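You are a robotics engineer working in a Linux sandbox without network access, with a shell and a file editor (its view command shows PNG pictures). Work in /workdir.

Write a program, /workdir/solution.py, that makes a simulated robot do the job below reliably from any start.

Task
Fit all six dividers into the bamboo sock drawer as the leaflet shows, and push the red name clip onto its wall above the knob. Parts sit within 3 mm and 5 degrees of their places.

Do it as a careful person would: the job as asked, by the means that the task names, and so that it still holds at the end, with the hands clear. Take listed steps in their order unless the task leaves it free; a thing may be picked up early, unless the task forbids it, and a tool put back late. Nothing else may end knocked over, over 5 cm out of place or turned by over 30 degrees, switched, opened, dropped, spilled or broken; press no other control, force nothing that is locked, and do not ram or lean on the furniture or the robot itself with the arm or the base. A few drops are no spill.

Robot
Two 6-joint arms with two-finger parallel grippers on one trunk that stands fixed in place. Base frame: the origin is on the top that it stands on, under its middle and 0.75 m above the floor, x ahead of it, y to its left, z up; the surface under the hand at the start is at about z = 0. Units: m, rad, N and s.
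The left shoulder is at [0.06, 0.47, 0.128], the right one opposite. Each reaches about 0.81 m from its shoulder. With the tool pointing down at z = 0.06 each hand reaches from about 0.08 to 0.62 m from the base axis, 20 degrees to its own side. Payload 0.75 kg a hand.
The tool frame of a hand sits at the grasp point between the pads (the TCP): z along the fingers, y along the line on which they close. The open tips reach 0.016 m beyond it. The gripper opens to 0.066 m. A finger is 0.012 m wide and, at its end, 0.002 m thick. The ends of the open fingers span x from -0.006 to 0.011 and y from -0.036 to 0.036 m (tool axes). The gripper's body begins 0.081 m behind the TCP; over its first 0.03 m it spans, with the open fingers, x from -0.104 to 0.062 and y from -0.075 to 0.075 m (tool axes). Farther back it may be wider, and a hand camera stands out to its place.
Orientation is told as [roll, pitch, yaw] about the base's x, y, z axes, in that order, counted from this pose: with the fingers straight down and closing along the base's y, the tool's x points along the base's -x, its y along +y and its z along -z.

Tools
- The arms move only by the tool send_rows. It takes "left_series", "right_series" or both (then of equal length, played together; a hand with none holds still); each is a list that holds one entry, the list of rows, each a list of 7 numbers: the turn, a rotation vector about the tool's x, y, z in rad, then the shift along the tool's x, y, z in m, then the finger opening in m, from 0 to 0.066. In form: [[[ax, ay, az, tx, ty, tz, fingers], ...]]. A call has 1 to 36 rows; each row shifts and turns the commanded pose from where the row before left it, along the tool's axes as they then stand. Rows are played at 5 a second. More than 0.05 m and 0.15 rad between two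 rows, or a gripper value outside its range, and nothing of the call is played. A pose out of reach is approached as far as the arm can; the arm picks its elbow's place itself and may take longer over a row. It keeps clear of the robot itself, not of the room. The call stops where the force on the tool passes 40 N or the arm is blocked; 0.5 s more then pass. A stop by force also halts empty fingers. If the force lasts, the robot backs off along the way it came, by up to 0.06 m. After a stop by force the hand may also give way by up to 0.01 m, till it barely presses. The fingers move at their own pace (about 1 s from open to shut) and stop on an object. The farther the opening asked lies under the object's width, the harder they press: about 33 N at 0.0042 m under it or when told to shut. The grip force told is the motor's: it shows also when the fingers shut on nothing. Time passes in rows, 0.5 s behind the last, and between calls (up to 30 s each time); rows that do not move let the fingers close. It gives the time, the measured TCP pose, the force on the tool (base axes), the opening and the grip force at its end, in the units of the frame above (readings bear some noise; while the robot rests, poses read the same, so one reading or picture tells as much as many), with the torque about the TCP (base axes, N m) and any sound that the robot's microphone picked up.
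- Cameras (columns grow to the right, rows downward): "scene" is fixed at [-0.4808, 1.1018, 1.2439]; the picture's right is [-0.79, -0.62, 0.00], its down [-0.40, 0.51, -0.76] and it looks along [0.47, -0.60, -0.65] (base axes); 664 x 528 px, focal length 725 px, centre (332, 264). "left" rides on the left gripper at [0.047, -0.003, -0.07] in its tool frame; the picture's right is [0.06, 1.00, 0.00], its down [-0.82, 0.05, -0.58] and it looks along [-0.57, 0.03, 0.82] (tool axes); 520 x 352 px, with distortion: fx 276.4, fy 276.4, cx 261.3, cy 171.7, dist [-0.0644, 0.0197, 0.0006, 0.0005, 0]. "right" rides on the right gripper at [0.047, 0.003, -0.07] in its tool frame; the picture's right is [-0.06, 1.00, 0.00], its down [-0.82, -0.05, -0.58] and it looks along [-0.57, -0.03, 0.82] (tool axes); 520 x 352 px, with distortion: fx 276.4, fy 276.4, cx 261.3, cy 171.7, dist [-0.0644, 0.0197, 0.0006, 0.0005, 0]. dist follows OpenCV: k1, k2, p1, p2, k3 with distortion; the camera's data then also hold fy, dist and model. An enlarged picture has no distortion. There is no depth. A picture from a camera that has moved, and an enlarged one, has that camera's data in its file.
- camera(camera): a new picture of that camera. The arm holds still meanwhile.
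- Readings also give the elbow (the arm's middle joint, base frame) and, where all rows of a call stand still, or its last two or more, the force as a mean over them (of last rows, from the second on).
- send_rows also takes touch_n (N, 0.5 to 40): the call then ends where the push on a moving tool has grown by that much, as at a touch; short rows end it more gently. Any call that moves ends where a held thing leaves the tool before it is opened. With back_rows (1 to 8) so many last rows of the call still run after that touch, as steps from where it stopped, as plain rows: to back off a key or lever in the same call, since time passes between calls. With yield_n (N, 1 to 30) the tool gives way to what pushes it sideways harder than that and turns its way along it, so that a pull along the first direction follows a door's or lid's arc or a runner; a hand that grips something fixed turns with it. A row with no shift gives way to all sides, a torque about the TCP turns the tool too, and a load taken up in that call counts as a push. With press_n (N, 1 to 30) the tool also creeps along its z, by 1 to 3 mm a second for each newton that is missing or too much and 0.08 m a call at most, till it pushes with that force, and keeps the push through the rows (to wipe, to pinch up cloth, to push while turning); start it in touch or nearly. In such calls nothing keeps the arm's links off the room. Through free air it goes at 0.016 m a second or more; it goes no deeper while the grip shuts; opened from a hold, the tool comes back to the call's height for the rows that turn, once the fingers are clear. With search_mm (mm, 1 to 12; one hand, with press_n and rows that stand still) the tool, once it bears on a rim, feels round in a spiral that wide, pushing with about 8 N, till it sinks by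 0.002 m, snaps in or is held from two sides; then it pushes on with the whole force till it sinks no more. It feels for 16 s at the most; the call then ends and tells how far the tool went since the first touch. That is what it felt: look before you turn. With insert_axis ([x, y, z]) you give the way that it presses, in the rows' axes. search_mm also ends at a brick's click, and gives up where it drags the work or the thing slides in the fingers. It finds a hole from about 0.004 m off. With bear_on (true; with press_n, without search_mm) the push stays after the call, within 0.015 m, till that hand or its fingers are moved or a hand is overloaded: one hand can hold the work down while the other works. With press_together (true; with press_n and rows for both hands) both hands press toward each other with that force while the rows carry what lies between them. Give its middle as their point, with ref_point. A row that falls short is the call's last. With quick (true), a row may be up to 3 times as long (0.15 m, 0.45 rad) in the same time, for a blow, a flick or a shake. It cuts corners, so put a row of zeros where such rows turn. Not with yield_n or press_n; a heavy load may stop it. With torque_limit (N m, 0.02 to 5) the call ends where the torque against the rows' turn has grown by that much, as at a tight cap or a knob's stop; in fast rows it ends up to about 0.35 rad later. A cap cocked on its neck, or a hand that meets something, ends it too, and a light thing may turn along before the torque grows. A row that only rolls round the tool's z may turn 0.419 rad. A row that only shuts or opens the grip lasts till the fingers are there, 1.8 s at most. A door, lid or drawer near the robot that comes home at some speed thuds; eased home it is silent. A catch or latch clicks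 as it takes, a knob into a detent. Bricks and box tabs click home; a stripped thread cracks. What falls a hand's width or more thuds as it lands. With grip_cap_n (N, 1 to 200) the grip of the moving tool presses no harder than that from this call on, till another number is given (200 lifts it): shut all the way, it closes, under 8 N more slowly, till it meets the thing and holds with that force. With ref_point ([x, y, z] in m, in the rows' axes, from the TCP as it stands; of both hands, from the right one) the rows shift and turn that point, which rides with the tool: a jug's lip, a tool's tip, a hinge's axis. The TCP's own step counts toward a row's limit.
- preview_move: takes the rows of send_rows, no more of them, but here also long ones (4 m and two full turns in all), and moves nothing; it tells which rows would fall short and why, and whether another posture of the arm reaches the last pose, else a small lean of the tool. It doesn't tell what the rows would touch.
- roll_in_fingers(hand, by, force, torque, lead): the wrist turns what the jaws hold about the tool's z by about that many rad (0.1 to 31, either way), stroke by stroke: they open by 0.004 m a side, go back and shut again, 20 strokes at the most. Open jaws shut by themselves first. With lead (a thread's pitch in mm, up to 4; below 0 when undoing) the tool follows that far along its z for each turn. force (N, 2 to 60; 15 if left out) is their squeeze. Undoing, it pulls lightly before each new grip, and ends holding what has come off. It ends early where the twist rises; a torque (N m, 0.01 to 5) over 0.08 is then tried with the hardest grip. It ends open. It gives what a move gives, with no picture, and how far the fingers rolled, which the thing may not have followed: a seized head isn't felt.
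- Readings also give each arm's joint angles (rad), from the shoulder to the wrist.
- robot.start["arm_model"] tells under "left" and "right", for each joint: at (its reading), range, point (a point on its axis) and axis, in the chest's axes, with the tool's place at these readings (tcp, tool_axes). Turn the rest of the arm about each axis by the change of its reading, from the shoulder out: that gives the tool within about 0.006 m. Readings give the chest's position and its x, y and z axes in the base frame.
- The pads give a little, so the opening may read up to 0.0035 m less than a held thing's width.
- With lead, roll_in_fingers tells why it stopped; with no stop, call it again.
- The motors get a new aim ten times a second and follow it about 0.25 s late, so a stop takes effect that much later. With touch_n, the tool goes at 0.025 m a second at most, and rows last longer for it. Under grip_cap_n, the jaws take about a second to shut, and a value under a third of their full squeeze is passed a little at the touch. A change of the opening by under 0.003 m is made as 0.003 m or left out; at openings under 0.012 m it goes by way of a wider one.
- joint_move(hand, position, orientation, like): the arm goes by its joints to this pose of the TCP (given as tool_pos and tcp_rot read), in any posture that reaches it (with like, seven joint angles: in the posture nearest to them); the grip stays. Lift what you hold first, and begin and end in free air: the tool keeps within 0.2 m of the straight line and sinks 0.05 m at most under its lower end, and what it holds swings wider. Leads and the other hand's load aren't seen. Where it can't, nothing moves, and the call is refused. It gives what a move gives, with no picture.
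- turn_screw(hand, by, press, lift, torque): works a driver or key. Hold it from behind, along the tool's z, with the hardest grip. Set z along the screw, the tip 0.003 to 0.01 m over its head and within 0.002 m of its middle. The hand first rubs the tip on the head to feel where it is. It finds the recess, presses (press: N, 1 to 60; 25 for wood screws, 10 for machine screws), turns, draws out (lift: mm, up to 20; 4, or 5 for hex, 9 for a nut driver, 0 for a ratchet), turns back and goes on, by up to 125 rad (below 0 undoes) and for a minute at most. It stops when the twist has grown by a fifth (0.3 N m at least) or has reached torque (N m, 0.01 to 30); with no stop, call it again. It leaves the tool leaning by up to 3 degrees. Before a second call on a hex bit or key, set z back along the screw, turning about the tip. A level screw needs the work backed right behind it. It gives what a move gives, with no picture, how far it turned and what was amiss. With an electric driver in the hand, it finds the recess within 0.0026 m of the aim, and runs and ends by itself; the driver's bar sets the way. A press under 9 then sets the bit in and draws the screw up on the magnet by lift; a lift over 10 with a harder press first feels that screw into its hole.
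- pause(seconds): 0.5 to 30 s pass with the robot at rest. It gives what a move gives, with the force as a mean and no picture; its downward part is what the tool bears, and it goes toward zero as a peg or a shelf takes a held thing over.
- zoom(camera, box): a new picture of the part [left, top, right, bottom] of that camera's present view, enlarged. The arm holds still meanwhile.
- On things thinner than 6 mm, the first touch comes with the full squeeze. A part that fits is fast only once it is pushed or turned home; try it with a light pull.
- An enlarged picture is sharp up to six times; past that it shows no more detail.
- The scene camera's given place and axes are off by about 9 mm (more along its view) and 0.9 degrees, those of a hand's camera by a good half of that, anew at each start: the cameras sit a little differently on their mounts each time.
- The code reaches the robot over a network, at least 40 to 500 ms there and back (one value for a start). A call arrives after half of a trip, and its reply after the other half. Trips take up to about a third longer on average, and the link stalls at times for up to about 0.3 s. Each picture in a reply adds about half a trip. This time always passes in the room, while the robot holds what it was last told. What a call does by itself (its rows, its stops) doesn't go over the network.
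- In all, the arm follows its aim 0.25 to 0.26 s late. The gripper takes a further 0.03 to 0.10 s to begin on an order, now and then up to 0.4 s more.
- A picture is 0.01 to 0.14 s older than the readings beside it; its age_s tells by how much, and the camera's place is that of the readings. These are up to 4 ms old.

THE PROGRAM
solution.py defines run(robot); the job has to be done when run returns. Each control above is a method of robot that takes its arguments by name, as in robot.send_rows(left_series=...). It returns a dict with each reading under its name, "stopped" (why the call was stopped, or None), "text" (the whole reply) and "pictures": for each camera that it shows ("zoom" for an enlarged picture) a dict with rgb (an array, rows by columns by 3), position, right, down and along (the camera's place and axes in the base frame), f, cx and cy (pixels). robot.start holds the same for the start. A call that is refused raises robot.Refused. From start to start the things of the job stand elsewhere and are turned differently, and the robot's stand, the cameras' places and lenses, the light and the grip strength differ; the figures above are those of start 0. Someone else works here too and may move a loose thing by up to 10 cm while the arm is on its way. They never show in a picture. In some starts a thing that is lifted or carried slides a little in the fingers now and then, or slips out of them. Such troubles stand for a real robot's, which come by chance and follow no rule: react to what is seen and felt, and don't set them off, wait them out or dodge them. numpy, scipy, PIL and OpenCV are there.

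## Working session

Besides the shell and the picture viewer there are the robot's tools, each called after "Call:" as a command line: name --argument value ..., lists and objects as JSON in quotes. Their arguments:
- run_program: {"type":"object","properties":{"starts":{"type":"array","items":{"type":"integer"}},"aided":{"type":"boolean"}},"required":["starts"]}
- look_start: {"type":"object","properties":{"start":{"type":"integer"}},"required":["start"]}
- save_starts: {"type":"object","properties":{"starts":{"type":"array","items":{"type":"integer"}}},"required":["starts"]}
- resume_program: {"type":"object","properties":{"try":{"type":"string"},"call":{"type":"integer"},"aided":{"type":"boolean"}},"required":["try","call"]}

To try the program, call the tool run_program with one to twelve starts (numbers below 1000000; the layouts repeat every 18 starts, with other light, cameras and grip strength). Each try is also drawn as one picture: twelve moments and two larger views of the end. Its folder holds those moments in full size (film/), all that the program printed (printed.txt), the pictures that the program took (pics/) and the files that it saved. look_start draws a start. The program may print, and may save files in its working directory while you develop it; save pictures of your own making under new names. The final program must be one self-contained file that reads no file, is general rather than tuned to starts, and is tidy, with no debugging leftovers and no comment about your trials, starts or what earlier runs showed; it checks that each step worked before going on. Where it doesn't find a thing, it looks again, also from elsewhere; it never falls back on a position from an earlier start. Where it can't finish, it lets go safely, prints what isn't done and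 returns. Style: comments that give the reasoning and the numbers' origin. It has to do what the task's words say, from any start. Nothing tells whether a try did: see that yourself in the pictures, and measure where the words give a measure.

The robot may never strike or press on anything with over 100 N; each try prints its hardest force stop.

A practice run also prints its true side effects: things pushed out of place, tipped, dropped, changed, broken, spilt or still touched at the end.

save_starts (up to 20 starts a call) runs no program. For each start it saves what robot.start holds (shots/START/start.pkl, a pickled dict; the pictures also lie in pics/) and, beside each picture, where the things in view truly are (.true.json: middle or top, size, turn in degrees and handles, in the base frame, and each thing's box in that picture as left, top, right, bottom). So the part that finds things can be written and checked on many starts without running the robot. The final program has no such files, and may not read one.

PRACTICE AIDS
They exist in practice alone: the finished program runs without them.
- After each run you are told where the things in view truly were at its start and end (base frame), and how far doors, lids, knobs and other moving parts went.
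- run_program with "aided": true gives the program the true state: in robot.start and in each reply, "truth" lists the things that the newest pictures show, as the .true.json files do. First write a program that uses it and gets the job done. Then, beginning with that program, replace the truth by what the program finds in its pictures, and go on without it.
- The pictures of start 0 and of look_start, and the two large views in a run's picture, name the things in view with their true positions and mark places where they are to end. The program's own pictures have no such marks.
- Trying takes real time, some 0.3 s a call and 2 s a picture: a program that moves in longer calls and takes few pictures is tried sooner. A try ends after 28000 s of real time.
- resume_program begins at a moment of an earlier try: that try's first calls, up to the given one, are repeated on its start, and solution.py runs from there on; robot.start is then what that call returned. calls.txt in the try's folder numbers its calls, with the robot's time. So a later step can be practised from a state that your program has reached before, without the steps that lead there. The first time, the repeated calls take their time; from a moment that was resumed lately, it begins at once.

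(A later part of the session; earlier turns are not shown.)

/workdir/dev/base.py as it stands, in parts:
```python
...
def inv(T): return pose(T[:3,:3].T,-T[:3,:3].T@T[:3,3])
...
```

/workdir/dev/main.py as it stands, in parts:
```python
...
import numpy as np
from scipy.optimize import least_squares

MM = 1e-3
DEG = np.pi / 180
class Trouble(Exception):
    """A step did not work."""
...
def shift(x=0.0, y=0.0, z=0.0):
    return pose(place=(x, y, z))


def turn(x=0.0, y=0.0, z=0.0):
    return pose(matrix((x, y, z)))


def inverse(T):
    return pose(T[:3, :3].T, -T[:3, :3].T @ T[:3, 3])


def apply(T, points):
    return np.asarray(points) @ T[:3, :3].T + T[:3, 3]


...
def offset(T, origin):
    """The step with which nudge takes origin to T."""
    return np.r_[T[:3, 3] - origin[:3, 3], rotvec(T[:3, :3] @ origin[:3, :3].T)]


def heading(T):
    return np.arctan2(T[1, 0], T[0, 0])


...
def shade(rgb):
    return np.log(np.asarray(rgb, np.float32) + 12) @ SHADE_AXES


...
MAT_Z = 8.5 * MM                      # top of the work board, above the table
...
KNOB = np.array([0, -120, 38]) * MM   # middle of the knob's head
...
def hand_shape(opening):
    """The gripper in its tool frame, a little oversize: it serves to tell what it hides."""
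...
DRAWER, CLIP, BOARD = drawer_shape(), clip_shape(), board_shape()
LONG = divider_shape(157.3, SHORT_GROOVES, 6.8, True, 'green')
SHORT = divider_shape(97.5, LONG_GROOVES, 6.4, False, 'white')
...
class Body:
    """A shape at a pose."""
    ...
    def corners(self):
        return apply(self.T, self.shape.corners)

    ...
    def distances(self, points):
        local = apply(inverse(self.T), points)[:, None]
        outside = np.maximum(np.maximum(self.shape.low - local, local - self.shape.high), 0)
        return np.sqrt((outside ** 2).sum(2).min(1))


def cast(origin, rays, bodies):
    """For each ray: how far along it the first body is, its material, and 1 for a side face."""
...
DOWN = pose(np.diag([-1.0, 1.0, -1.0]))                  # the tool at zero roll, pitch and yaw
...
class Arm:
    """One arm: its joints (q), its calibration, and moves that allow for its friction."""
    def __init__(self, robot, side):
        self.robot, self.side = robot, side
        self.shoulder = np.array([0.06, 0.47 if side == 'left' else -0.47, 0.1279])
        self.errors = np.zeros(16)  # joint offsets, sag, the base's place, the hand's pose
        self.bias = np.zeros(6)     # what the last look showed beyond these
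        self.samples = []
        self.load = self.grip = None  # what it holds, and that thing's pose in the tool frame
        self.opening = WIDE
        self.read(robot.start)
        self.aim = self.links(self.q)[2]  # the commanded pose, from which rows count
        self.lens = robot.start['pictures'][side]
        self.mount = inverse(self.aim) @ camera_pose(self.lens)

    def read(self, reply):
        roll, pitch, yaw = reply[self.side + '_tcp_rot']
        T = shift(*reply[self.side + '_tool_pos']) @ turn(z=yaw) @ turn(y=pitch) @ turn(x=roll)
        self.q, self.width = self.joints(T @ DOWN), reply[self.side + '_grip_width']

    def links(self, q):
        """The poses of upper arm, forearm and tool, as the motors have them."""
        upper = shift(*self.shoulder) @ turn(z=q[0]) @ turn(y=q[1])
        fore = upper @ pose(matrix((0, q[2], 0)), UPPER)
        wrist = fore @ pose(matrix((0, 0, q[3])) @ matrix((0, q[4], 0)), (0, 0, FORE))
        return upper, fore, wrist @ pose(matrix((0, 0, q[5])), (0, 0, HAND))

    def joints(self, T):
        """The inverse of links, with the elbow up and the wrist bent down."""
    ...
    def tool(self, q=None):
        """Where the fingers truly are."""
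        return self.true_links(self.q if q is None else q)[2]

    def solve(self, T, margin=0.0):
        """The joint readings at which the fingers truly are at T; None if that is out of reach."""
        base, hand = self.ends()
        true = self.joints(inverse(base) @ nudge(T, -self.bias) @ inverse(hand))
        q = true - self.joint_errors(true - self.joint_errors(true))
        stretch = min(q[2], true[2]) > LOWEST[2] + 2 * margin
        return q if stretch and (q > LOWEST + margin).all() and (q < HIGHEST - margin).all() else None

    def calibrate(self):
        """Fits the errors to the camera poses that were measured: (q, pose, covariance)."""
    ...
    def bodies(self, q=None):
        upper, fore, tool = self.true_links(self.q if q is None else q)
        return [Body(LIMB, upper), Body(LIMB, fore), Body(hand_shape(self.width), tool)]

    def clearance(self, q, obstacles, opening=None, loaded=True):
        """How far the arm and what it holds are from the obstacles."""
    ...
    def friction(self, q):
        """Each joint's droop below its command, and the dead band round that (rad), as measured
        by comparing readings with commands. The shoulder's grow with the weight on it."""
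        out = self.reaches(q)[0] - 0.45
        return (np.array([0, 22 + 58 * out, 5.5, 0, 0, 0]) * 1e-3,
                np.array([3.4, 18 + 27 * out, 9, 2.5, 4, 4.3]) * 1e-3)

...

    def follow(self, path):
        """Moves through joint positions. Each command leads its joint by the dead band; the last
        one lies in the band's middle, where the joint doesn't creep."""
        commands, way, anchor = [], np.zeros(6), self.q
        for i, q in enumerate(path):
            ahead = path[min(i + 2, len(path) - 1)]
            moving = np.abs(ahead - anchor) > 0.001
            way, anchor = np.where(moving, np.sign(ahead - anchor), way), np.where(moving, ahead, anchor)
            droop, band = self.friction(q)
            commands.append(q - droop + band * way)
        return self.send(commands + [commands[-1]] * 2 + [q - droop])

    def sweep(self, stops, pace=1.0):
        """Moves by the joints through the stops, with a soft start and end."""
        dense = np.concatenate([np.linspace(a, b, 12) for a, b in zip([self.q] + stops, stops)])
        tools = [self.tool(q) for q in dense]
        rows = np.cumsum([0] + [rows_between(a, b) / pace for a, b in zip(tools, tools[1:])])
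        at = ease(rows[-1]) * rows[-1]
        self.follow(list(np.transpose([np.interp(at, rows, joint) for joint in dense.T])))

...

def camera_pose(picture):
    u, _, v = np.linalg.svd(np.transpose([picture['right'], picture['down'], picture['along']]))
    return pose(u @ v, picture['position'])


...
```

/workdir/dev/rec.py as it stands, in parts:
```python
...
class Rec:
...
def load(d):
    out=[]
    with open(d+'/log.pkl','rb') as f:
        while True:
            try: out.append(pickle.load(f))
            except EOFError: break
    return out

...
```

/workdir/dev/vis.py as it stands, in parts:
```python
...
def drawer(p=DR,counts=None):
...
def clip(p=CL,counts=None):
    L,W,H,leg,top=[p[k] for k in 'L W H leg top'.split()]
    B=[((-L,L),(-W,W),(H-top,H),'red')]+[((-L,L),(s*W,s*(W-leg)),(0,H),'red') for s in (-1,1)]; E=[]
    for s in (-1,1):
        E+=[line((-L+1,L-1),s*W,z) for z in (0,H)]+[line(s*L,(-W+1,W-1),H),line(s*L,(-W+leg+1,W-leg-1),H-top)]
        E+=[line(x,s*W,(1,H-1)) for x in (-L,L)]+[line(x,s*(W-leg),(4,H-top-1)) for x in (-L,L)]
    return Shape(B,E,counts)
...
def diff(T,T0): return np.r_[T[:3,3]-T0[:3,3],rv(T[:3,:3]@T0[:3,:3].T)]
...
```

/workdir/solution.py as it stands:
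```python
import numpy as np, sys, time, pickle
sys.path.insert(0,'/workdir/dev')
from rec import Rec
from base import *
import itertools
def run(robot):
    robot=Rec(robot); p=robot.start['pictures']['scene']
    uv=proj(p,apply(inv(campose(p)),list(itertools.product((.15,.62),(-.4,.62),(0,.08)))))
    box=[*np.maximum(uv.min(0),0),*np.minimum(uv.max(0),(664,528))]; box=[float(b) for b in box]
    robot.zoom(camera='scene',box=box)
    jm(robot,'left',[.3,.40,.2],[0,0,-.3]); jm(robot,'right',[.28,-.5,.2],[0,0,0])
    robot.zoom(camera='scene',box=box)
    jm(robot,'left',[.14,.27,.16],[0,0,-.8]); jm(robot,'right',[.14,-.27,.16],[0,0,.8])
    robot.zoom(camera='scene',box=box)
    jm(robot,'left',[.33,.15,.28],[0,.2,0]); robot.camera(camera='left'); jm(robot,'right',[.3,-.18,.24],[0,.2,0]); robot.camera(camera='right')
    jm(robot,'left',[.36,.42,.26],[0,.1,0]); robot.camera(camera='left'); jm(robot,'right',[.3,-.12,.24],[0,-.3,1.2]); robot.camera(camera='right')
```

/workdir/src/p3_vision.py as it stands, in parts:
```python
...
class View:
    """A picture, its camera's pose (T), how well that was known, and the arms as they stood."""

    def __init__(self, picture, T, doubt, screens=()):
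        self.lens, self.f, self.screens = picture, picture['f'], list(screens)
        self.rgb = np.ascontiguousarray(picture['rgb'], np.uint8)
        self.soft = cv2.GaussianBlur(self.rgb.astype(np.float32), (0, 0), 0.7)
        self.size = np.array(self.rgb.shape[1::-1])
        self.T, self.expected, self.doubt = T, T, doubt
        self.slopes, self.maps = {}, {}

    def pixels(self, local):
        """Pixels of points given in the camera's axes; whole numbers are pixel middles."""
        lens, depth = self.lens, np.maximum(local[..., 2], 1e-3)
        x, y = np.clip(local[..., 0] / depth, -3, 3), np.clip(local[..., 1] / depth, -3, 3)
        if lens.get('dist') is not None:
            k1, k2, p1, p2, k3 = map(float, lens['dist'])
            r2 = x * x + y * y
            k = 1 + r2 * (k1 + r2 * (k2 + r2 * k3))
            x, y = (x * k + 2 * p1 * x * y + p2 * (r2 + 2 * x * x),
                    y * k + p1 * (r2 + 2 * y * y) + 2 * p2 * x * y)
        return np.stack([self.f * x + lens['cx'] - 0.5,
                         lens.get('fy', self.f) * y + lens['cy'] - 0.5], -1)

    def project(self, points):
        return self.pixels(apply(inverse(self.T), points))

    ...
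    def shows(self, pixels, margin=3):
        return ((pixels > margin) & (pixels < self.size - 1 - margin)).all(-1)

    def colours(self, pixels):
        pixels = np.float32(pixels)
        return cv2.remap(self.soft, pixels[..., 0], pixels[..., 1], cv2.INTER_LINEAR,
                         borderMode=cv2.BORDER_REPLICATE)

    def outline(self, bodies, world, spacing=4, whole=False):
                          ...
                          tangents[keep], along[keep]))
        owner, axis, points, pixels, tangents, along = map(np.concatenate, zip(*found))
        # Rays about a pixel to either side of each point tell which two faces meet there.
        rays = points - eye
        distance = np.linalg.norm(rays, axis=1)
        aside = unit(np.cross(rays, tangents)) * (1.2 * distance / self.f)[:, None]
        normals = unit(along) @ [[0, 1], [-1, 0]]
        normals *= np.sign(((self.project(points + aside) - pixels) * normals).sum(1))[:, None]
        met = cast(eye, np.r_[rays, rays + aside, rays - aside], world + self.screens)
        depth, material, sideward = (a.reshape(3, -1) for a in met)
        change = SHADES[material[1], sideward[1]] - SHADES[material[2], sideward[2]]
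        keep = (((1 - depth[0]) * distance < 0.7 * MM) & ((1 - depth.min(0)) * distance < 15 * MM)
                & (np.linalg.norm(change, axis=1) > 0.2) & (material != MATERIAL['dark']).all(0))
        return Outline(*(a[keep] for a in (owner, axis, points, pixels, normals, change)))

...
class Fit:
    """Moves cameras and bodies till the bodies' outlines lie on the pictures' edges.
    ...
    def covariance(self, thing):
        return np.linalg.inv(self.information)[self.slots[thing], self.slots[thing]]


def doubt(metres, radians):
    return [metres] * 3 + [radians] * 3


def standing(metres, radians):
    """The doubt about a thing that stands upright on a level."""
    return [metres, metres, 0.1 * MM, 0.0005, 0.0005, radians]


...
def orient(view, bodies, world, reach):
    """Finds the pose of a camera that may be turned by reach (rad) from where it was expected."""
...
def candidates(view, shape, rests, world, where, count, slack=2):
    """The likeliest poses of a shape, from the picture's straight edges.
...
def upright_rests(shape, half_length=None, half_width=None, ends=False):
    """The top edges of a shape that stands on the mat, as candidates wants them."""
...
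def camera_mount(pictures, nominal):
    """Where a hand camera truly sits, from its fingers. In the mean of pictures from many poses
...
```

View /workdir/pics/m.png

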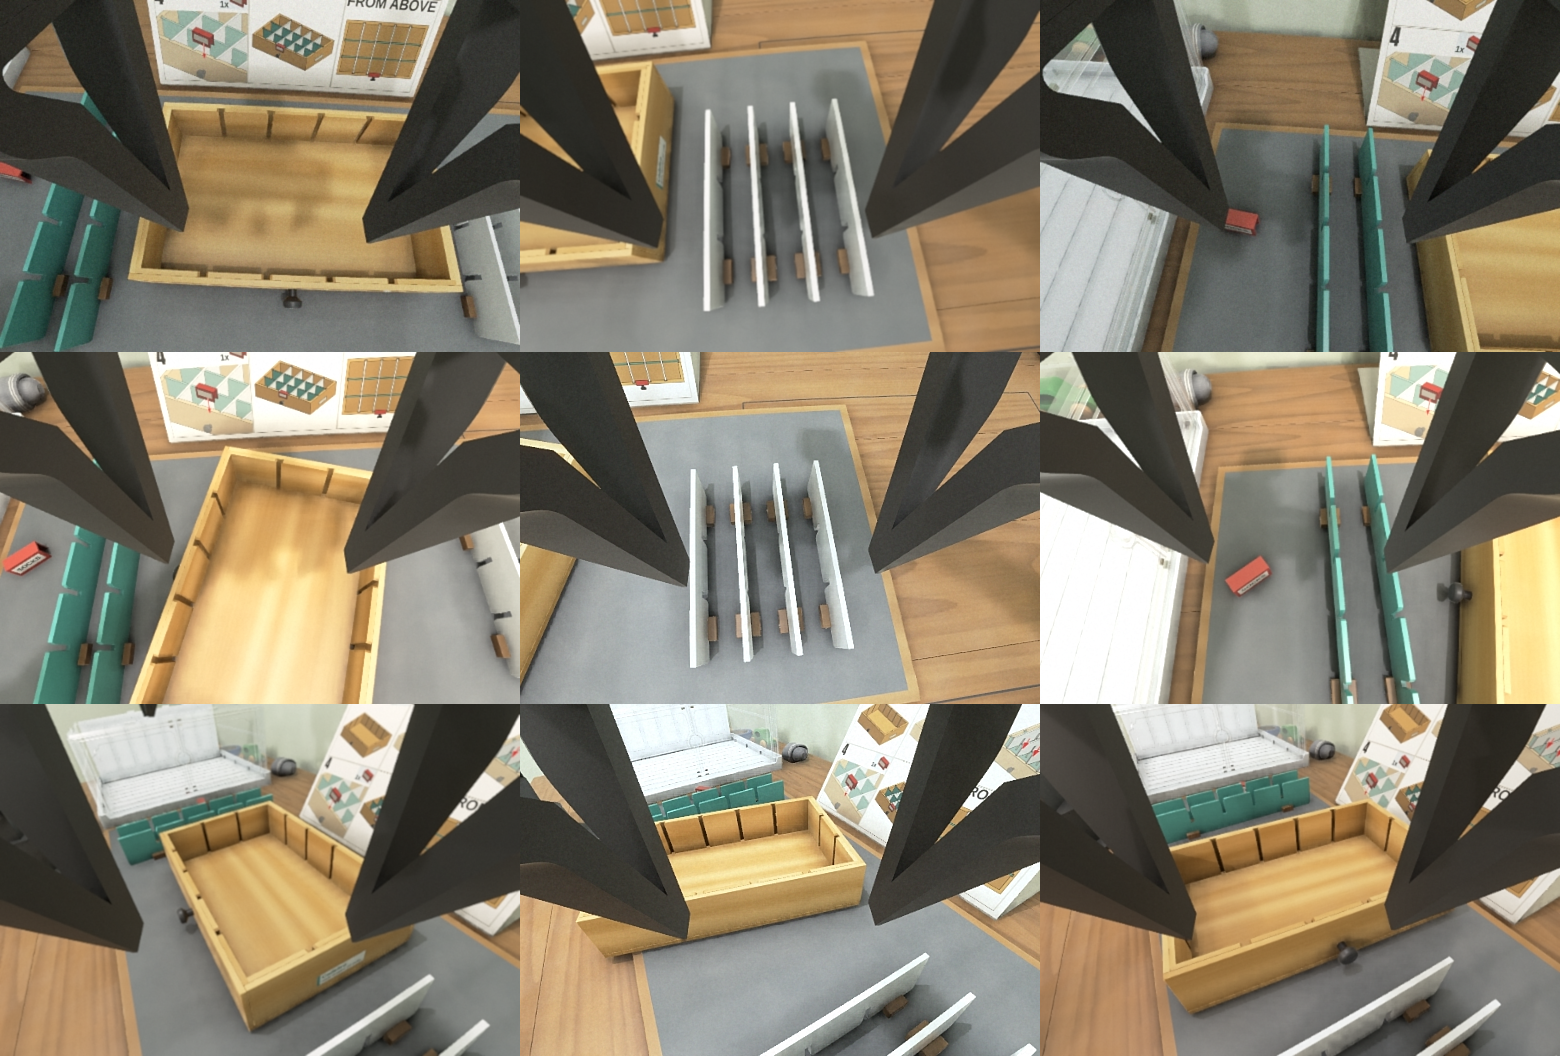

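```bash
cd /workdir; python - <<'E'
p='src/p1_geometry.py'; s=open(p).read()
s=s.replace("from scipy.optimize import least_squares\n","from scipy.optimize import least_squares\nfrom scipy.spatial.transform import Rotation\n")
open(p,'w').write(s)
p='src/p4_arm.py'; s=open(p).read()
s=s.replace('''        roll, pitch, yaw = reply[self.side + '_tcp_rot']
        T = shift(*reply[self.side + '_tool_pos']) @ turn(z=yaw) @ turn(y=pitch) @ turn(x=roll)
        self.q, self.width = self.joints(T @ DOWN), reply[self.side + '_grip_width']
''','''        self.q = self.joints(tool_pose(*reply[self.side + '_tool_pos'],
                                       *reply[self.side + '_tcp_rot']))
        self.width = reply[self.side + '_grip_width']
''')
a=s.index("        self.aim = self.links(self.q)[2]\n        try:"); b=s.index("    def follow(")
s=s[:a]+'''        self.aim = self.links(self.q - self.friction(self.q)[0])[2]
        angles = Rotation.from_matrix((self.aim @ DOWN)[:3, :3]).as_euler('xyz')
        self.read(self.robot.joint_move(hand=self.side, position=self.aim[:3, 3].tolist(),
                                        orientation=angles.tolist(),
                                        like=list(map(float, reply[self.side + '_joint angles']))))

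'''+s[b:]
s=s.replace('''def camera_pose(picture):''','''def tool_pose(x, y, z, roll, pitch, yaw):
    return shift(x, y, z) @ turn(z=yaw) @ turn(y=pitch) @ turn(x=roll) @ DOWN


def camera_pose(picture):''')
open(p,'w').write(s)
E
cat > src/p5_bench.py <<'E'


# ---------------------------------------------------------------------------------------------
# Keeping track of what is where
# ---------------------------------------------------------------------------------------------

SURE = 0.58  # share of its edges from which a thing counts as seen

# Poses of both hands for the first look round: above all that stands on the board, and varied
# in every joint, so that the pictures calibrate the arms.
ROUND = [((0.22, 0.06, 0.20, -0.2, -0.3, 0.3), (0.33, -0.38, 0.20, 0.0, -0.4, 1.5)),
         ((0.44, 0.20, 0.23, 0.0, 0.0, 1.3), (0.33, -0.20, 0.19, 0.0, 0.1, -0.3)),
         ((0.37, 0.42, 0.28, 0.0, 0.1, 0.0), (0.22, -0.19, 0.16, 0.0, -0.6, 0.0)),
         ((0.49, 0.29, 0.21, 0.0, -0.1, -2.3), (0.25, -0.02, 0.20, 0.2, -0.4, 0.5)),
         ((0.36, 0.33, 0.22, 0.0, -0.4, -1.5), (0.30, -0.12, 0.24, 0.0, -0.5, 1.2)),
         ((0.22, 0.31, 0.18, 0.0, -0.4, -0.2), (0.47, -0.11, 0.20, 0.0, -0.5, 1.9))]


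def anywhere(points):
    """Which points lie on the part of the table that the arms can work on."""
    return (np.abs(points[:, 0] - 0.38) < 0.3) & (np.abs(points[:, 1] - 0.1) < 0.6)


def overlap(a, b):
    inside = a.shape.points[::5] * (0.98, 0.2, 0.9) + (0, 0, 3 * MM)
    return np.mean(b.distances(apply(a.T, inside)) < 1 * MM) > 0.04


def spot_shade(view, points, world):
    """The mean shade that a view shows at some points; None if any is hidden."""
    pixels, eye = view.project(points), view.T[:3, 3]
    if view.shows(pixels).all() and cast(eye, points - eye, world + view.screens)[0].min() > 0.999:
        return shade(view.colours(pixels[None]).mean((0, 1)))
    return None


def mark_vote(body, views, world, mark, plains, weights):
    """Above zero if the body's mark (knob, label) is where its pose says, below zero if it is on
    the far side. The mark differs in shade from plain spots; a side without it doesn't."""
    vote = 0.0
    for view, (sign, flip) in itertools.product(views, ((1, 0), (-1, np.pi))):
        T = body.T @ turn(z=flip)
        shades = [spot_shade(view, apply(T, spot), world) for spot in [mark] + plains]
        size = np.linalg.svd(np.diff(view.project(apply(T, mark)), axis=0))[1].min()
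        if size > 2 and all(s is not None for s in shades):
            difference = min(np.linalg.norm((s - shades[0]) * weights) for s in shades[1:])
            vote += sign * np.clip(difference - 1, -1, 1) * min(size / 6, 1)
    return vote


def knob_vote(drawer, views, world):
    head = KNOB + 4 * MM * np.r_[np.eye(3), -np.eye(3)]
    return mark_vote(drawer, views, world, head, [head + (x, 0, 0) for x in (-0.03, 0.03)], 4)


def label_vote(clip, views, world):
    label = np.array([(x, 9.5, z) for x in (-12, -4, 4, 12) for z in (9, 13, 17)]) * MM
    top = np.array([(x, 0, 26.5) for x in (-12, 0, 12)]) * MM
    return mark_vote(clip, views, world, label, [top], np.array([0, 2, 0]))


class Bench:
    """The things on the table and the means to look at them."""

    def __init__(self, robot):
        self.robot = robot
        self.arms = [Arm(robot, 'left'), Arm(robot, 'right')]
        self.scene_lens = robot.start['pictures']['scene']
        self.scene_pose = camera_pose(self.scene_lens)
        self.board = self.drawer = None
        self.things = []
        self.seats = {}  # the fitted parts' poses in the drawer

    def holder(self, body):
        return next((arm for arm in self.arms if arm.load is body), None)

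    def view(self, arm=None, points=None):
        """A new picture from an arm's camera (or else the scene's), enlarged round the points."""
        name, lens = (arm.side, arm.lens) if arm else ('scene', self.scene_lens)
        T = arm.tool() @ arm.mount if arm else self.scene_pose
        size = np.array(lens['rgb'].shape[1::-1])
        low, high = np.zeros(2), size
        if points is not None:
            pixels = np.clip(View(lens, T, None).project(points), 0, size)
            margin = 14 if arm else 8
            low, high = pixels.min(0) - margin, pixels.max(0) + margin
        part = max(((high - low) / size).max(), 1 / 3 if arm else 1 / 6)
        if part < 0.85:
            corner = np.clip((low + high - part * size) / 2, 0, (1 - part) * size)
            box = np.r_[corner, corner + part * size].tolist()
            picture = self.robot.zoom(camera=name, box=box)['pictures']['zoom']
        else:
            picture = self.robot.camera(camera=name)['pictures'][name]
        view = View(picture, T, doubt(2 * MM, 0.005) if arm else doubt(0.2 * MM, 0.0002),
                    [body for each in self.arms for body in each.bodies()])
        view.arm, view.q = arm, arm and arm.q
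        return view

    def belief(self, body, views):
        """What is known about a body's pose before the pictures are looked at."""
        arm = self.holder(body)
        if arm:  # it may have slid between the pads, but not across them
            slide = [4 * MM, 0.6 * MM, 4 * MM, 0.015, 0.05, 0.015]
            own = next((view for view in views if view.arm is arm), None)
            if own:
                return body, own, inverse(arm.mount) @ arm.grip, slide
            return body, None, body.T, np.hypot(slide, doubt(2 * MM, 0.005))
        if body in self.seats:
            play = [1.5 * MM, 0.5 * MM, 2 * MM, 0.02, 0.02, 0.005]
            return body, self.drawer, self.seats[body], play
        if body is self.drawer:
            return body, None, body.T, [4 * MM, 4 * MM, 0.3 * MM, 0.002, 0.002, 0.03]
        if body is self.board:
            return body, None, body.T, standing(2 * MM, 0.005)
        return body, None, body.T, [3 * MM, 3 * MM, 1 * MM, 0.03, 0.01, 0.05]

    def fit(self, views, reaches=(8, 5, 3, 2, 2)):
        """Fits everything to the views. What they don't show well stays where it was."""
        beliefs = [self.belief(body, views) for body in self.things]
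        fit = Fit(views, list(self.things), self.things, beliefs, reaches)
        for body, parent, T, _ in beliefs:
            if fit.share(body) < SURE - 0.1:
                body.T = T if parent is None else parent.T @ T
        return fit

    def search(self, shape, views, others, where=anywhere, unsure=None, sources=None):
        """The best match of a shape among the others, wherever it stands: (share, body)."""
        if shape is BOARD:
            rests = upright_rests(shape, 0.428, 0.188, ends=True)
        else:
            rests = upright_rests(shape, ends=shape is DRAWER)
        results = [(0.0, None)]
        for view in sources or views:
            for T in candidates(view, shape, rests, others, where, 4):
                body = Body(shape, T)
                belief = (body, None, T, unsure or [0.01, 0.01, 1 * MM, 0.02, 0.005, 0.1])
                fit = Fit(views, [body], others + [body], [belief], (5, 3, 2, 2), cameras=False)
                if not any(overlap(body, other) for other in others if other is not self.board):
                    results.append((fit.share(), body))
            if max(share for share, _ in results) > 0.75:
                break
        return max(results, key=lambda result: result[0])

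    def overview(self):
        return self.view(None, list(itertools.product((0.15, 0.62), (-0.4, 0.62), (0, 0.08))))

    def map_table(self, overviews, closeups):
        """Finds everything and calibrates all cameras and both arms, from the first pictures."""
        scene = without_arms(overviews)
        self.things = []
        for shape in (BOARD, DRAWER):
            share, body = self.search(shape, [scene], self.things,
                                      unsure=doubt(0.02, 0.02) if shape is BOARD else None)
            if share < SURE - 0.1:
                raise Trouble('the board and the drawer are not to be seen')
            self.things.append(body)
            level = [(b, None, shift(*b.T[:2, 3], MAT_Z) @ turn(z=heading(b.T)), standing(0.1, 1))
                     for b in self.things]
            Fit([scene], self.things, self.things, level, (3, 3, 2))
        self.board, self.drawer = self.things
        missing = self.add_parts([SHORT] * 4 + [LONG] * 2, [scene], 0.7) + [CLIP]

        views = [scene]
        for arm in self.arms:
            own = [view for view in closeups if view.arm is arm]
            share, mount = camera_mount([view.lens for view in own], arm.mount)
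            log('mount', arm.side, share, offset(mount, arm.mount) / MM)
            arm.mount, arm.samples = mount, []
            for view in own * 2:  # what can't be placed at first gets a second chance
                if view not in views:
                    count = len(arm.samples)
                    view.T = view.expected = arm.tool(view.q) @ arm.mount
                    view.doubt, view.screens = doubt(0.02, 0.08), arm.bodies(view.q)[2:]
                    fit = orient(view, self.things, self.things, (0.15, 0.1, 0.05)[min(count, 2)])
                    log('orient', arm.side, fit.share(), offset(view.T, view.expected) / MM)
                    if fit.share() > SURE:
                        views.append(view)
                        arm.samples.append((view.q, view.T, fit.covariance(view)))
                        arm.calibrate()
            if len(arm.samples) < 4:
                raise Trouble(f'the {arm.side} camera does not find its bearings')
        self.fit(views, (4, 3, 2))
        missing = self.add_parts(missing, views, SURE)
        fit = self.fit(views, (3, 2, 2))
        self.scene_pose = scene.T
        for arm in self.arms:
            arm.samples = [(v.q, v.T, fit.covariance(v)) for v in views if v.arm is arm]
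            arm.calibrate()
        vote = knob_vote(self.drawer, views, self.things)
        log('knob', vote, 'shares', [round(fit.share(b), 2) for b in self.things])
        if vote < 0:
            self.drawer.T = self.drawer.T @ turn(z=np.pi)
        self.survey_views = views
        return missing

    def add_parts(self, shapes, views, least):
        """Adds those of the shapes that show well enough, and returns the others."""
        missing = []
        for shape in shapes:
            share, body = (0, None) if shape in missing else self.search(shape, views, self.things)
            log('add', shape.half_length, share)
            if share > least:
                self.things.append(body)
            else:
                missing.append(shape)
        return missing


def without_arms(views):
    """One picture from several of the scene: each pixel from where the arms were farthest off."""
    gaps = []
    for view in views:
        free = np.ones(view.rgb.shape[:2], np.uint8)
        for body in view.screens:
            cv2.fillConvexPoly(free, cv2.convexHull(np.int32(view.project(body.corners()))), 0)
        gaps.append(cv2.distanceTransform(free, cv2.DIST_L2, 3)
                    - cv2.distanceTransform(1 - free, cv2.DIST_L2, 3))
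    # Among pictures with the arms well away, the latest wins.
    best = (np.minimum(gaps, 25) + 0.1 * np.arange(len(views))[:, None, None]).argmax(0)
    rgb = np.take_along_axis(np.array([view.rgb for view in views]), best[None, ..., None], 0)[0]
    merged = View(dict(views[-1].lens, rgb=rgb), views[-1].T, doubt(0.012, 0.016))
    merged.arm = None
    return merged
E
python - <<'E'
p='/workdir/src/p3_vision.py'; s=open(p).read()
# screens ride with the camera's estimate
s=s.replace('''        self.lens, self.f, self.screens = picture, picture['f'], list(screens)
''','''        self.lens, self.f, self.others, self.hand = picture, picture['f'], list(others), hand
''').replace("doubt, screens=()):","doubt, others=(), hand=None):")
s=s.replace('''    """A picture, its camera's pose (T), how well that was known, and the arms as they stood."""
''','''    """A picture, its camera's pose (T) and the doubt about that. The camera's own hand (in the
    camera's axes) and the other parts of the robot hide some of the things."""
''')
s=s.replace('''    def pixels(self, local):''','''    def screens(self):
        return self.others + ([Body(self.hand.shape, self.T @ self.hand.T)] if self.hand else [])

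    def pixels(self, local):''').replace("world + self.screens)","world + self.screens())")
s=s.replace('''        return np.linalg.inv(self.information)[self.slots[thing], self.slots[thing]]''','''        """Of one thing's pose, with all else taken as known."""
        return np.linalg.inv(self.information[self.slots[thing], self.slots[thing]])''')
open(p,'w').write(s)
p='/workdir/src/p5_bench.py'; s=open(p).read()
s=s.replace("view.screens)","view.screens())").replace("in view.screens:","in view.others:")
s=s.replace('''        view = View(picture, T, doubt(2 * MM, 0.005) if arm else doubt(0.2 * MM, 0.0002),
                    [body for each in self.arms for body in each.bodies()])
''','''        view = View(picture, T, doubt(2 * MM, 0.005) if arm else doubt(0.2 * MM, 0.0002),
                    [body for each in self.arms if each is not arm for body in each.bodies()],
                    arm and Body(hand_shape(arm.width), inverse(arm.mount)))
''')
s=s.replace("view.doubt, view.screens = doubt(0.02, 0.08), arm.bodies(view.q)[2:]","view.doubt = doubt(0.02, 0.08)")
open(p,'w').write(s)
E
cat > dev/build.sh <<'E'
#!/bin/sh
cd /workdir; cat src/p*.py dev/tail.py > dev/main.py; cp dev/main.py solution.py
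E
cat > dev/tail.py <<'E'


# ---- development only ----
import sys, time
sys.path.insert(0, '/workdir/dev')
np.set_printoptions(precision=1, suppress=True, linewidth=220, legacy='1.25')
LOG = [sys.stdout, None]
def log(*a):
    print(f'[{LOG[1].n if LOG[1] else 0}|{time.process_time():.0f}]', *[round(float(x), 2) if isinstance(x, (float, np.floating)) else x for x in a], file=LOG[0], flush=True)
_run = run
def run(robot):
    from rec import Rec
    import traceback
    cv2.setNumThreads(1)
    LOG[:] = open('log.txt', 'w'), Rec(robot)
    try:
        _run(LOG[1])
    except Exception:
        log(traceback.format_exc()); print(traceback.format_exc()[-600:])
E
cat > src/p6_job.py <<'E'


def run(robot):
    bench = Bench(robot)
    overviews, closeups = [bench.overview()], [bench.view(arm) for arm in bench.arms]
    for poses in ROUND:
        for arm, p in sorted(zip(bench.arms, poses), key=lambda pair: -abs(pair[1][1])):
            arm.sweep([arm.joints(tool_pose(*p))])
        overviews.append(bench.overview())
        closeups += [bench.view(arm) for arm in bench.arms]
    bench.map_table(overviews, closeups)
    return bench
E
sh dev/build.sh; cat > dev/t6.py <<'E'
from util import *
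class R: start=pickle.load(open('/workdir/shots/0/start.pkl','rb'))
b=Bench(R)
for poses in ROUND:
    for arm, p in sorted(zip(b.arms, poses), key=lambda pair: -abs(pair[1][1])):
        q=arm.joints(tool_pose(*p)); o=[a for a in b.arms if a is not arm][0]
        print(arm.side,q,arm.solve(tool_pose(*p)) is not None,min(arm.clearance(x,o.bodies()) for x in np.linspace(arm.q,q,20)).round(3),min(arm.tool(x)[2,3] for x in np.linspace(arm.q,q,20)).round(3)); arm.q=q
E
python dev/t6.py
```

```text
right [ 0.05 -0.3   2.03  0.41  1.38 -1.53] True 0.097 0.2
left [-1.34  0.14  1.53  0.32  1.3  -1.67] True 0.313 0.2
left [-0.62  0.39  1.02  0.    1.73 -1.92] True 0.31 0.2
right [0.74 0.11 1.56 0.09 1.52 1.03] True 0.266 0.19
left [-0.15 -0.07  1.49 -0.02  1.83 -0.15] True 0.264 0.23
right [ 1.4  -0.18  2.12 -0.65  1.17  1.65] True 0.46 0.16
left [-0.36  0.41  1.06 -0.09  1.71  1.93] True 0.402 0.21
right [ 1.21  0.16  1.53 -0.12  1.02  0.71] True 0.23 0.16
left [-0.21 -0.19  1.86 -0.39  1.37  1.35] True 0.22 0.21
right [ 0.9  -0.09  1.72  0.16  1.04 -0.34] True 0.248 0.2
left [-1.05 -0.64  2.34  0.32  1.18 -0.93] True 0.286 0.18
right [ 0.55  0.6   0.86  0.49  1.57 -1.33] True 0.322 0.2
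```

Call:
run_program --starts '[0,4,7,17]' --aided true

```text
start 0: the program ran to its end; ended at 68 s after 34 calls; force stops 0; side effects: none; picture: runs/008_start0/film.png
truly, at the start (base frame, m): bamboo sock drawer middle [0.397, 0.11, 0.045], turned -90.0 degrees; long divider middle [0.392, 0.39, 0.038], turned 0.0 degrees; long divider middle [0.392, 0.335, 0.038], turned 0.0 degrees; short divider middle [0.352, -0.115, 0.038], turned 0.0 degrees; short divider middle [0.352, -0.16, 0.038], turned 0.0 degrees; short divider middle [0.352, -0.205, 0.038], turned 0.0 degrees; short divider middle [0.352, -0.25, 0.038], turned 0.0 degrees; red name clip middle [0.433, 0.49, 0.022], turned -99.0 degrees; grey work board middle [0.392, 0.11, 0.01], turned -90.0 degrees; sock drawer leaflet middle [0.704, 0.11, 0.133], turned -90.0 degrees
truly, at the end (base frame, m): bamboo sock drawer middle [0.397, 0.11, 0.045], turned -90.0 degrees; long divider middle [0.392, 0.39, 0.038], turned 0.0 degrees; long divider middle [0.392, 0.335, 0.038], turned 0.0 degrees; short divider middle [0.352, -0.115, 0.038], turned 0.0 degrees; short divider middle [0.352, -0.16, 0.038], turned 0.0 degrees; short divider middle [0.352, -0.205, 0.038], turned 0.0 degrees; short divider middle [0.352, -0.25, 0.038], turned 0.0 degrees; red name clip middle [0.433, 0.49, 0.022], turned -99.0 degrees; base tier left door middle [0.326, 0.581, 0.121], turned to 0.0 degrees (shut 0.0, open 150.0); grey work board middle [0.392, 0.11, 0.01], turned -90.0 degrees; sock drawer leaflet middle [0.704, 0.11, 0.133], turned -90.0 degrees; base tier front snap bead middle [0.435, 0.583, 0.217], slid to 0.0 (shut 0.0, open 0.004); base tier door frame middle [0.435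, 0.581, 0.096], turned to 90.0 degrees (shut 0.0, open 90.0); base tier right door middle [0.544, 0.58, 0.121], turned to 0.0 degrees (shut 0.0, open 150.0)
truly, parts that move: spray bottle trigger turns from 0 (shut) to 20 (open) degrees: -0 at the start, -0 to -0 on the way, -0 at the end; base tier front snap bead slides from 0 (shut) to 4 (open) mm: 0 at the start, 0 to 0 on the way, 0 at the end; base tier door frame turns from 0 (shut) to 90 (open) degrees: 90 at the start, 90 to 90 on the way, 90 at the end; base tier right door turns from 0 (shut) to 150 (open) degrees: 0 at the start, 0 to 0 on the way, 0 at the end; base tier left door turns from 0 (shut) to 150 (open) degrees: 0 at the start, 0 to 0 on the way, 0 at the end; base tier left side panel turns from 0 (shut) to 90 (open) degrees: 90 at the start, 90 to 90 on the way, 90 at the end

start 4: the program ran to its end; ended at 76 s after 34 calls; force stops 0; side effects: none; picture: runs/008_start4/film.png
truly, at the start (base frame, m): bamboo sock drawer middle [0.353, 0.159, 0.045], turned 164.0 degrees; long divider middle [0.392, 0.39, 0.038], turned 0.0 degrees; long divider middle [0.392, 0.335, 0.038], turned 0.0 degrees; short divider middle [0.352, -0.115, 0.038], turned 0.0 degrees; short divider middle [0.352, -0.16, 0.038], turned 0.0 degrees; short divider middle [0.352, -0.205, 0.038], turned 0.0 degrees; short divider middle [0.352, -0.25, 0.038], turned 0.0 degrees; red name clip middle [0.415, 0.49, 0.022], turned -55.0 degrees; grey work board middle [0.392, 0.11, 0.01], turned -90.0 degrees; sock drawer leaflet middle [0.714, 0.103, 0.133], turned -90.0 degrees; base tier left door middle [0.331, 0.587, 0.121], turned to 0.0 degrees (shut 0.0, open 150.0)
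truly, at the end (base frame, m): bamboo sock drawer middle [0.353, 0.159, 0.045], turned 164.0 degrees; long divider middle [0.392, 0.39, 0.038], turned 0.0 degrees; long divider middle [0.392, 0.335, 0.038], turned 0.0 degrees; short divider middle [0.352, -0.115, 0.038], turned 0.0 degrees; short divider middle [0.352, -0.16, 0.038], turned 0.0 degrees; short divider middle [0.352, -0.205, 0.038], turned 0.0 degrees; short divider middle [0.352, -0.25, 0.038], turned 0.0 degrees; red name clip middle [0.415, 0.49, 0.022], turned -55.0 degrees; base tier left door middle [0.331, 0.587, 0.121], turned to 0.0 degrees (shut 0.0, open 150.0); grey work board middle [0.392, 0.11, 0.01], turned -90.0 degrees; sock drawer leaflet middle [0.714, 0.103, 0.133], turned -90.0 degrees; base tier door frame middle [0.44, 0.587, 0.096], turned to 90.0 degrees (shut 0.0, open 90.0); base tier right door middle [0.549, 0.587, 0.121], turned to 0.0 degrees (shut 0.0, open 150.0)
truly, parts that move: base tier left door turns from 0 (shut) to 150 (open) degrees: 0 at the start, 0 to 0 on the way, 0 at the end; base tier door frame turns from 0 (shut) to 90 (open) degrees: 90 at the start, 90 to 90 on the way, 90 at the end; base tier right door turns from 0 (shut) to 150 (open) degrees: 0 at the start, 0 to 0 on the way, 0 at the end; base tier left side panel turns from 0 (shut) to 90 (open) degrees: 90 at the start, 90 to 90 on the way, 90 at the end

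start 7: the program ran to its end; ended at 69 s after 34 calls; force stops 0; side effects: none; picture: runs/008_start7/film.png
truly, at the start (base frame, m): bamboo sock drawer middle [0.395, 0.058, 0.045], turned -5.0 degrees; long divider middle [0.392, 0.39, 0.038], turned 0.0 degrees; long divider middle [0.392, 0.335, 0.038], turned 0.0 degrees; short divider middle [0.352, -0.115, 0.038], turned 0.0 degrees; short divider middle [0.352, -0.16, 0.038], turned 0.0 degrees; short divider middle [0.352, -0.205, 0.038], turned 0.0 degrees; short divider middle [0.352, -0.25, 0.038], turned 0.0 degrees; red name clip middle [0.451, 0.463, 0.022], turned 138.0 degrees; grey work board middle [0.392, 0.11, 0.01], turned -90.0 degrees; sock drawer leaflet middle [0.704, 0.11, 0.133], turned -90.0 degrees
truly, at the end (base frame, m): bamboo sock drawer middle [0.395, 0.058, 0.045], turned -5.0 degrees; long divider middle [0.392, 0.39, 0.038], turned 0.0 degrees; long divider middle [0.392, 0.335, 0.038], turned 0.0 degrees; short divider middle [0.352, -0.115, 0.038], turned 0.0 degrees; short divider middle [0.352, -0.16, 0.038], turned 0.0 degrees; short divider middle [0.352, -0.205, 0.038], turned 0.0 degrees; short divider middle [0.352, -0.25, 0.038], turned 0.0 degrees; red name clip middle [0.451, 0.463, 0.022], turned 138.0 degrees; base tier left door middle [0.331, 0.587, 0.121], turned to 0.0 degrees (shut 0.0, open 150.0); grey work board middle [0.392, 0.11, 0.01], turned -90.0 degrees; sock drawer leaflet middle [0.704, 0.11, 0.133], turned -90.0 degrees; base tier front snap bead middle [0.44, 0.589, 0.217], slid to 0.0 (shut 0.0, open 0.004); base tier door frame middle [0.44, 0.587, 0.096], turned to 90.0 degrees (shut 0.0, open 90.0);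 base tier right door middle [0.549, 0.587, 0.121], turned to 0.0 degrees (shut 0.0, open 150.0)
truly, parts that move: spray bottle trigger turns from 0 (shut) to 20 (open) degrees: -0 at the start, -0 to -0 on the way, -0 at the end; base tier front snap bead slides from 0 (shut) to 4 (open) mm: 0 at the start, 0 to 0 on the way, 0 at the end; base tier door frame turns from 0 (shut) to 90 (open) degrees: 90 at the start, 90 to 90 on the way, 90 at the end; base tier left door turns from 0 (shut) to 150 (open) degrees: 0 at the start, 0 to 0 on the way, 0 at the end; base tier right door turns from 0 (shut) to 150 (open) degrees: 0 at the start, 0 to 0 on the way, 0 at the end; base tier left side panel turns from 0 (shut) to 90 (open) degrees: 90 at the start, 90 to 90 on the way, 90 at the end

start 17: the program ran to its end; ended at 64 s after 34 calls; force stops 0; side effects: none; picture: runs/008_start17/film.png
truly, at the start (base frame, m): bamboo sock drawer middle [0.35, 0.084, 0.045], turned -88.0 degrees; long divider middle [0.392, 0.34, 0.038], turned 0.0 degrees; long divider middle [0.392, 0.285, 0.038], turned 0.0 degrees; short divider middle [0.352, -0.165, 0.038], turned 0.0 degrees; short divider middle [0.352, -0.21, 0.038], turned 0.0 degrees; short divider middle [0.352, -0.255, 0.038], turned 0.0 degrees; short divider middle [0.352, -0.3, 0.038], turned 0.0 degrees; red name clip middle [0.387, 0.45, 0.022], turned 150.0 degrees; grey work board middle [0.392, 0.06, 0.01], turned -90.0 degrees; sponge middle [0.26, -0.62, 0.016]; spray bottle middle [0.53, -0.815, 0.135], turned -10.0 degrees; marker pen middle [0.35, -0.82, 0.009], turned -15.0 degrees
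truly, at the end (base frame, m): bamboo sock drawer middle [0.35, 0.084, 0.045], turned -88.0 degrees; long divider middle [0.392, 0.34, 0.038], turned 0.0 degrees; long divider middle [0.392, 0.285, 0.038], turned 0.0 degrees; short divider middle [0.352, -0.165, 0.038], turned 0.0 degrees; short divider middle [0.352, -0.21, 0.038], turned 0.0 degrees; short divider middle [0.352, -0.255, 0.038], turned 0.0 degrees; short divider middle [0.352, -0.3, 0.038], turned 0.0 degrees; red name clip middle [0.387, 0.45, 0.022], turned 150.0 degrees; base tier left door middle [0.33, 0.536, 0.121], turned to -0.0 degrees (shut 0.0, open 150.0); grey work board middle [0.392, 0.06, 0.01], turned -90.0 degrees; sock drawer leaflet middle [0.71, 0.029, 0.133], turned -89.0 degrees; base tier door frame middle [0.439, 0.541, 0.096], turned to 90.0 degrees (shut 0.0, open 90.0); base tier right door middle [0.548, 0.546, 0.121], turned to 0.0 degrees (shut 0.0, open 150.0); base tier left side panel middle [0.195, 0.732, 0.122], turned to 90.0 degrees (shut 0.0, open 90.0)
truly, parts that move: base tier door frame turns from 0 (shut) to 90 (open) degrees: 90 at the start, 90 to 90 on the way, 90 at the end; base tier left door turns from 0 (shut) to 150 (open) degrees: -0 at the start, -0 to -0 on the way, -0 at the end; base tier right door turns from 0 (shut) to 150 (open) degrees: 0 at the start, 0 to 0 on the way, 0 at the end; base tier left side panel turns from 0 (shut) to 90 (open) degrees: 90 at the start, 90 to 90 on the way, 90 at the end; base tier front snap bead slides from 0 (shut) to 4 (open) mm: 0 at the start, 0 to 0 on the way, 0 at the end
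```

```bash
cd /workdir; tail -n 40 runs/008*/log.txt
```

```text
==> runs/008_start0/log.txt <==
[34|5] add 0.1 0.89
[34|5] add 0.1 0.93
[34|6] add 0.1 0.95
[34|6] add 0.1 0.98
[34|7] add 0.16 0.82
[34|7] add 0.16 0.68
[34|8] mount left 1.0 [ 2.   5.8 -6.4  0.6 -1.8 -3.2]
[34|9] orient left 0.79 [-13.6   4.3   0.6 -50.1  11.3 -14.6]
[34|10] orient left 0.82 [ 2.9 -3.2  1.6  8.2 -1.   3.7]
[34|11] orient left 0.82 [-1.2 -2.7  0.2  4.9 -1.7  0. ]
[34|11] orient left 0.75 [ 1.3 -1.3 -0.4  3.2  1.5  1.5]
[34|13] orient left 0.82 [ 0.1  0.5 -1.2  3.   6.9 -1.4]
[34|13] orient left 0.89 [-0.8  0.1 -1.3 -0.4 -0.5  1.7]
[34|14] orient left 0.71 [ -4.1  -2.2  -2.8   3.9 -11.7   3.5]
[34|15] mount right 0.97 [-6.9 -4.4  6.3  6.3 -0.1 -7.4]
[34|16] orient right 0.9 [-12.1  -0.9   3.7  60.7  48.2 -27.3]
[34|17] orient right 0.84 [-2.4  1.  -1.2  2.2 -1.5  3.1]
[34|18] orient right 0.8 [ 0.5  0.5 -0.3 -7.4 -0.1  6.6]
[34|18] orient right 0.74 [-0.6 -0.2  1.5  8.5 -5.5  3.4]
[34|19] orient right 0.7 [ 1.4  1.4  0.9  1.2  1.7 -2.8]
[34|20] orient right 0.82 [ 0.5  1.   1.1 -5.3  1.7 -1.3]
[34|21] orient right 0.79 [-0.8 -0.2 -0.  -2.7 -2.8 -4.4]
[34|38] add 0.16 0.69
[34|39] add 0.02 0.55
[34|40] knob -0.25 shares [0.93, 0.81, 0.84, 0.9, 0.88, 0.89, 0.71, 0.74]

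==> runs/008_start17/log.txt <==
[34|5] add 0.1 0.91
[34|5] add 0.1 0.92
[34|6] add 0.1 0.9
[34|6] add 0.1 0.93
[34|7] add 0.16 0.82
[34|7] add 0.16 0.63
[34|8] mount left 1.0 [ 3.8 -1.5  4.2  5.1  3.4 -9.3]
[34|9] orient left 0.87 [-16.9   6.2   0.3 -30.1  12.7 -58.4]
[34|10] orient left 0.89 [ 1.8 -1.8  0.3 12.6 -0.   1.4]
[34|11] orient left 0.89 [-0.5 -0.5 -0.7  0.4 -0.5 -0.2]
[34|11] orient left 0.77 [ 1.7 -0.1  1.1 -2.7  3.6 -0.2]
[34|12] orient left 0.84 [0.2 0.1 0.6 3.7 3.2 0.1]
[34|13] orient left 0.83 [-0.3 -0.6 -0.3  1.  -1.5  2.5]
[34|14] orient left 0.68 [ 0.6 -0.8 -1.6  4.2 -2.5 -1.1]
[34|14] mount right 1.0 [-1.3 -0.5 -0.1  1.9 -1.3  5.6]
[34|15] orient right 0.77 [-20.8   6.1   1.  -67.4 -19.3  68.3]
[34|16] orient right 0.76 [  0.1  -1.   -1.6  14.2 -14.6 -11.3]
[34|17] orient right 0.87 [ 2.6 -0.5 -3.2  4.3  5.8  2.5]
[34|18] orient right 0.87 [ 0.8 -0.4 -1.  -5.1  1.3 -4.4]
[34|18] orient right 0.89 [-0.3 -0.2 -1.8  2.9  3.9 -1. ]
[34|19] orient right 0.94 [ 0.5  0.6 -0.1 -0.3  4.6  1.3]
[34|20] orient right 0.87 [-0.1 -0.2  0.6  0.2  1.3  3.1]
[34|40] add 0.16 0.75
[34|41] add 0.02 0.52
[34|43] knob -0.04 shares [0.96, 0.87, 0.91, 0.85, 0.82, 0.83, 0.76, 0.74]

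==> runs/008_start4/log.txt <==
[34|6] add 0.1 0.86
[34|6] add 0.1 0.84
[34|6] add 0.1 0.71
[34|6] add 0.1 0.71
[34|7] add 0.16 0.78
[34|8] add 0.16 0.84
[34|8] mount left 1.0 [ 8.7 -1.1 -4.5  1.1  5.6 -1.7]
[34|10] orient left 0.89 [  30.6   -0.2   -0.2   47.2   -5.6 -105.2]
[34|11] orient left 0.81 [ 0.7 -0.   2.  -5.  -0.3 -4.3]
[34|11] orient left 0.86 [-1.1 -0.9 -0.9  6.5 -0.3  1. ]
[34|12] orient left 0.82 [-2.4 -0.8 -1.   6.6 -0.8  0.2]
[34|13] orient left 0.79 [ 1.5 -1.  -0.9  5.9  8.  -1.2]
[34|14] orient left 0.82 [-0.6 -0.7  0.   8.3 -2.1 -0.8]
[34|15] orient left 0.82 [-0.8 -0.7 -1.2  3.   7.   1.4]
[34|15] mount right 1.0 [ 2.   0.6 -1.7 -2.8  1.6 11.2]
[34|17] orient right 0.86 [ 25.7 -12.9   5.   -6.4  34.9 -73.5]
[34|18] orient right 0.83 [  2.8  -0.3  -1.3 -13.    3.4   4. ]
[34|18] orient right 0.94 [ 1.   1.  -0.1 -5.5 -0.9  3. ]
[34|19] orient right 0.86 [-0.3  1.8  3.9 16.2  1.7 -3.3]
[34|20] orient right 0.84 [ 1.1  0.1  1.7  3.5 -3.3 -2.2]
[34|21] orient right 0.84 [ 1.8 -1.3 -0.7  7.3 -1.   1.5]
[34|22] orient right 0.86 [ 1.2  0.3 -3.9  5.4  3.7  0. ]
[34|24] add 0.02 0.78
[34|26] knob -4.36 shares [0.98, 0.83, 0.86, 0.89, 0.86, 0.84, 0.86, 0.78, 0.77]

==> runs/008_start7/log.txt <==
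[34|6] add 0.1 0.57
[34|6] add 0.1 0
[34|6] add 0.1 0
[34|6] add 0.1 0
[34|7] add 0.16 0.86
[34|7] add 0.16 0.71
[34|7] mount left 1.0 [-4.1 -5.   2.4  1.5 -1.8 -6.9]
[34|9] orient left 0.78 [ -4.5 -11.5   1.1 -50.7  20.3  21.2]
[34|10] orient left 0.86 [ 1.1 -1.5  0.4  7.8 -0.9  3.1]
[34|10] orient left 0.86 [ 1.3 -0.8 -0.  -3.9  4.9  0.4]
[34|11] orient left 0.74 [ 0.4 -1.5 -0.6 -0.2  2.8  0.8]
[34|11] orient left 0.77 [ 1.1 -2.2 -0.7  3.9  7.  -2.6]
[34|12] orient left 0.8 [-0.9 -0.5 -0.4  0.5 -1.   1.1]
[34|13] orient left 0.73 [ 0.6 -1.1 -0.2  5.1 -0.7 -0.3]
[34|13] mount right 1.0 [ 0.3 -3.7  2.7  3.1  0.2 -1.7]
[34|14] orient right 0.77 [ -5.6 -17.   -5.5   0.9   5.8 -28.5]
[34|15] orient right 0.73 [ 9.8  9.5  4.1 22.8 25.6 13.6]
[34|15] orient right 0.38 [-0.  -0.1 -0.1 -0.8  0.1 -0.1]
[34|16] orient right 0.61 [ -0.3  -4.2   6.2 -14.6  -0.7 -13.8]
[34|16] orient right 0.85 [-0.5  0.7  1.7  0.1  3.7  0.8]
[34|17] orient right 0.84 [ 0.9  0.2  1.4 -3.1  1.6  1.1]
[34|18] orient right 0.83 [ 1.5  2.2 -0.7 -4.8  4.7  3.8]
[34|19] orient right 0.38 [-0.  -0.4 -0.2 -2.3 -2.8  4.7]
[34|36] add 0.1 0.36
[34|36] add 0.1 0
[34|36] add 0.1 0
[34|36] add 0.1 0
[34|36] add 0.02 0.64
[34|38] knob -6.79 shares [0.71, 0.8, 0.76, 0.81, 0.68]
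```

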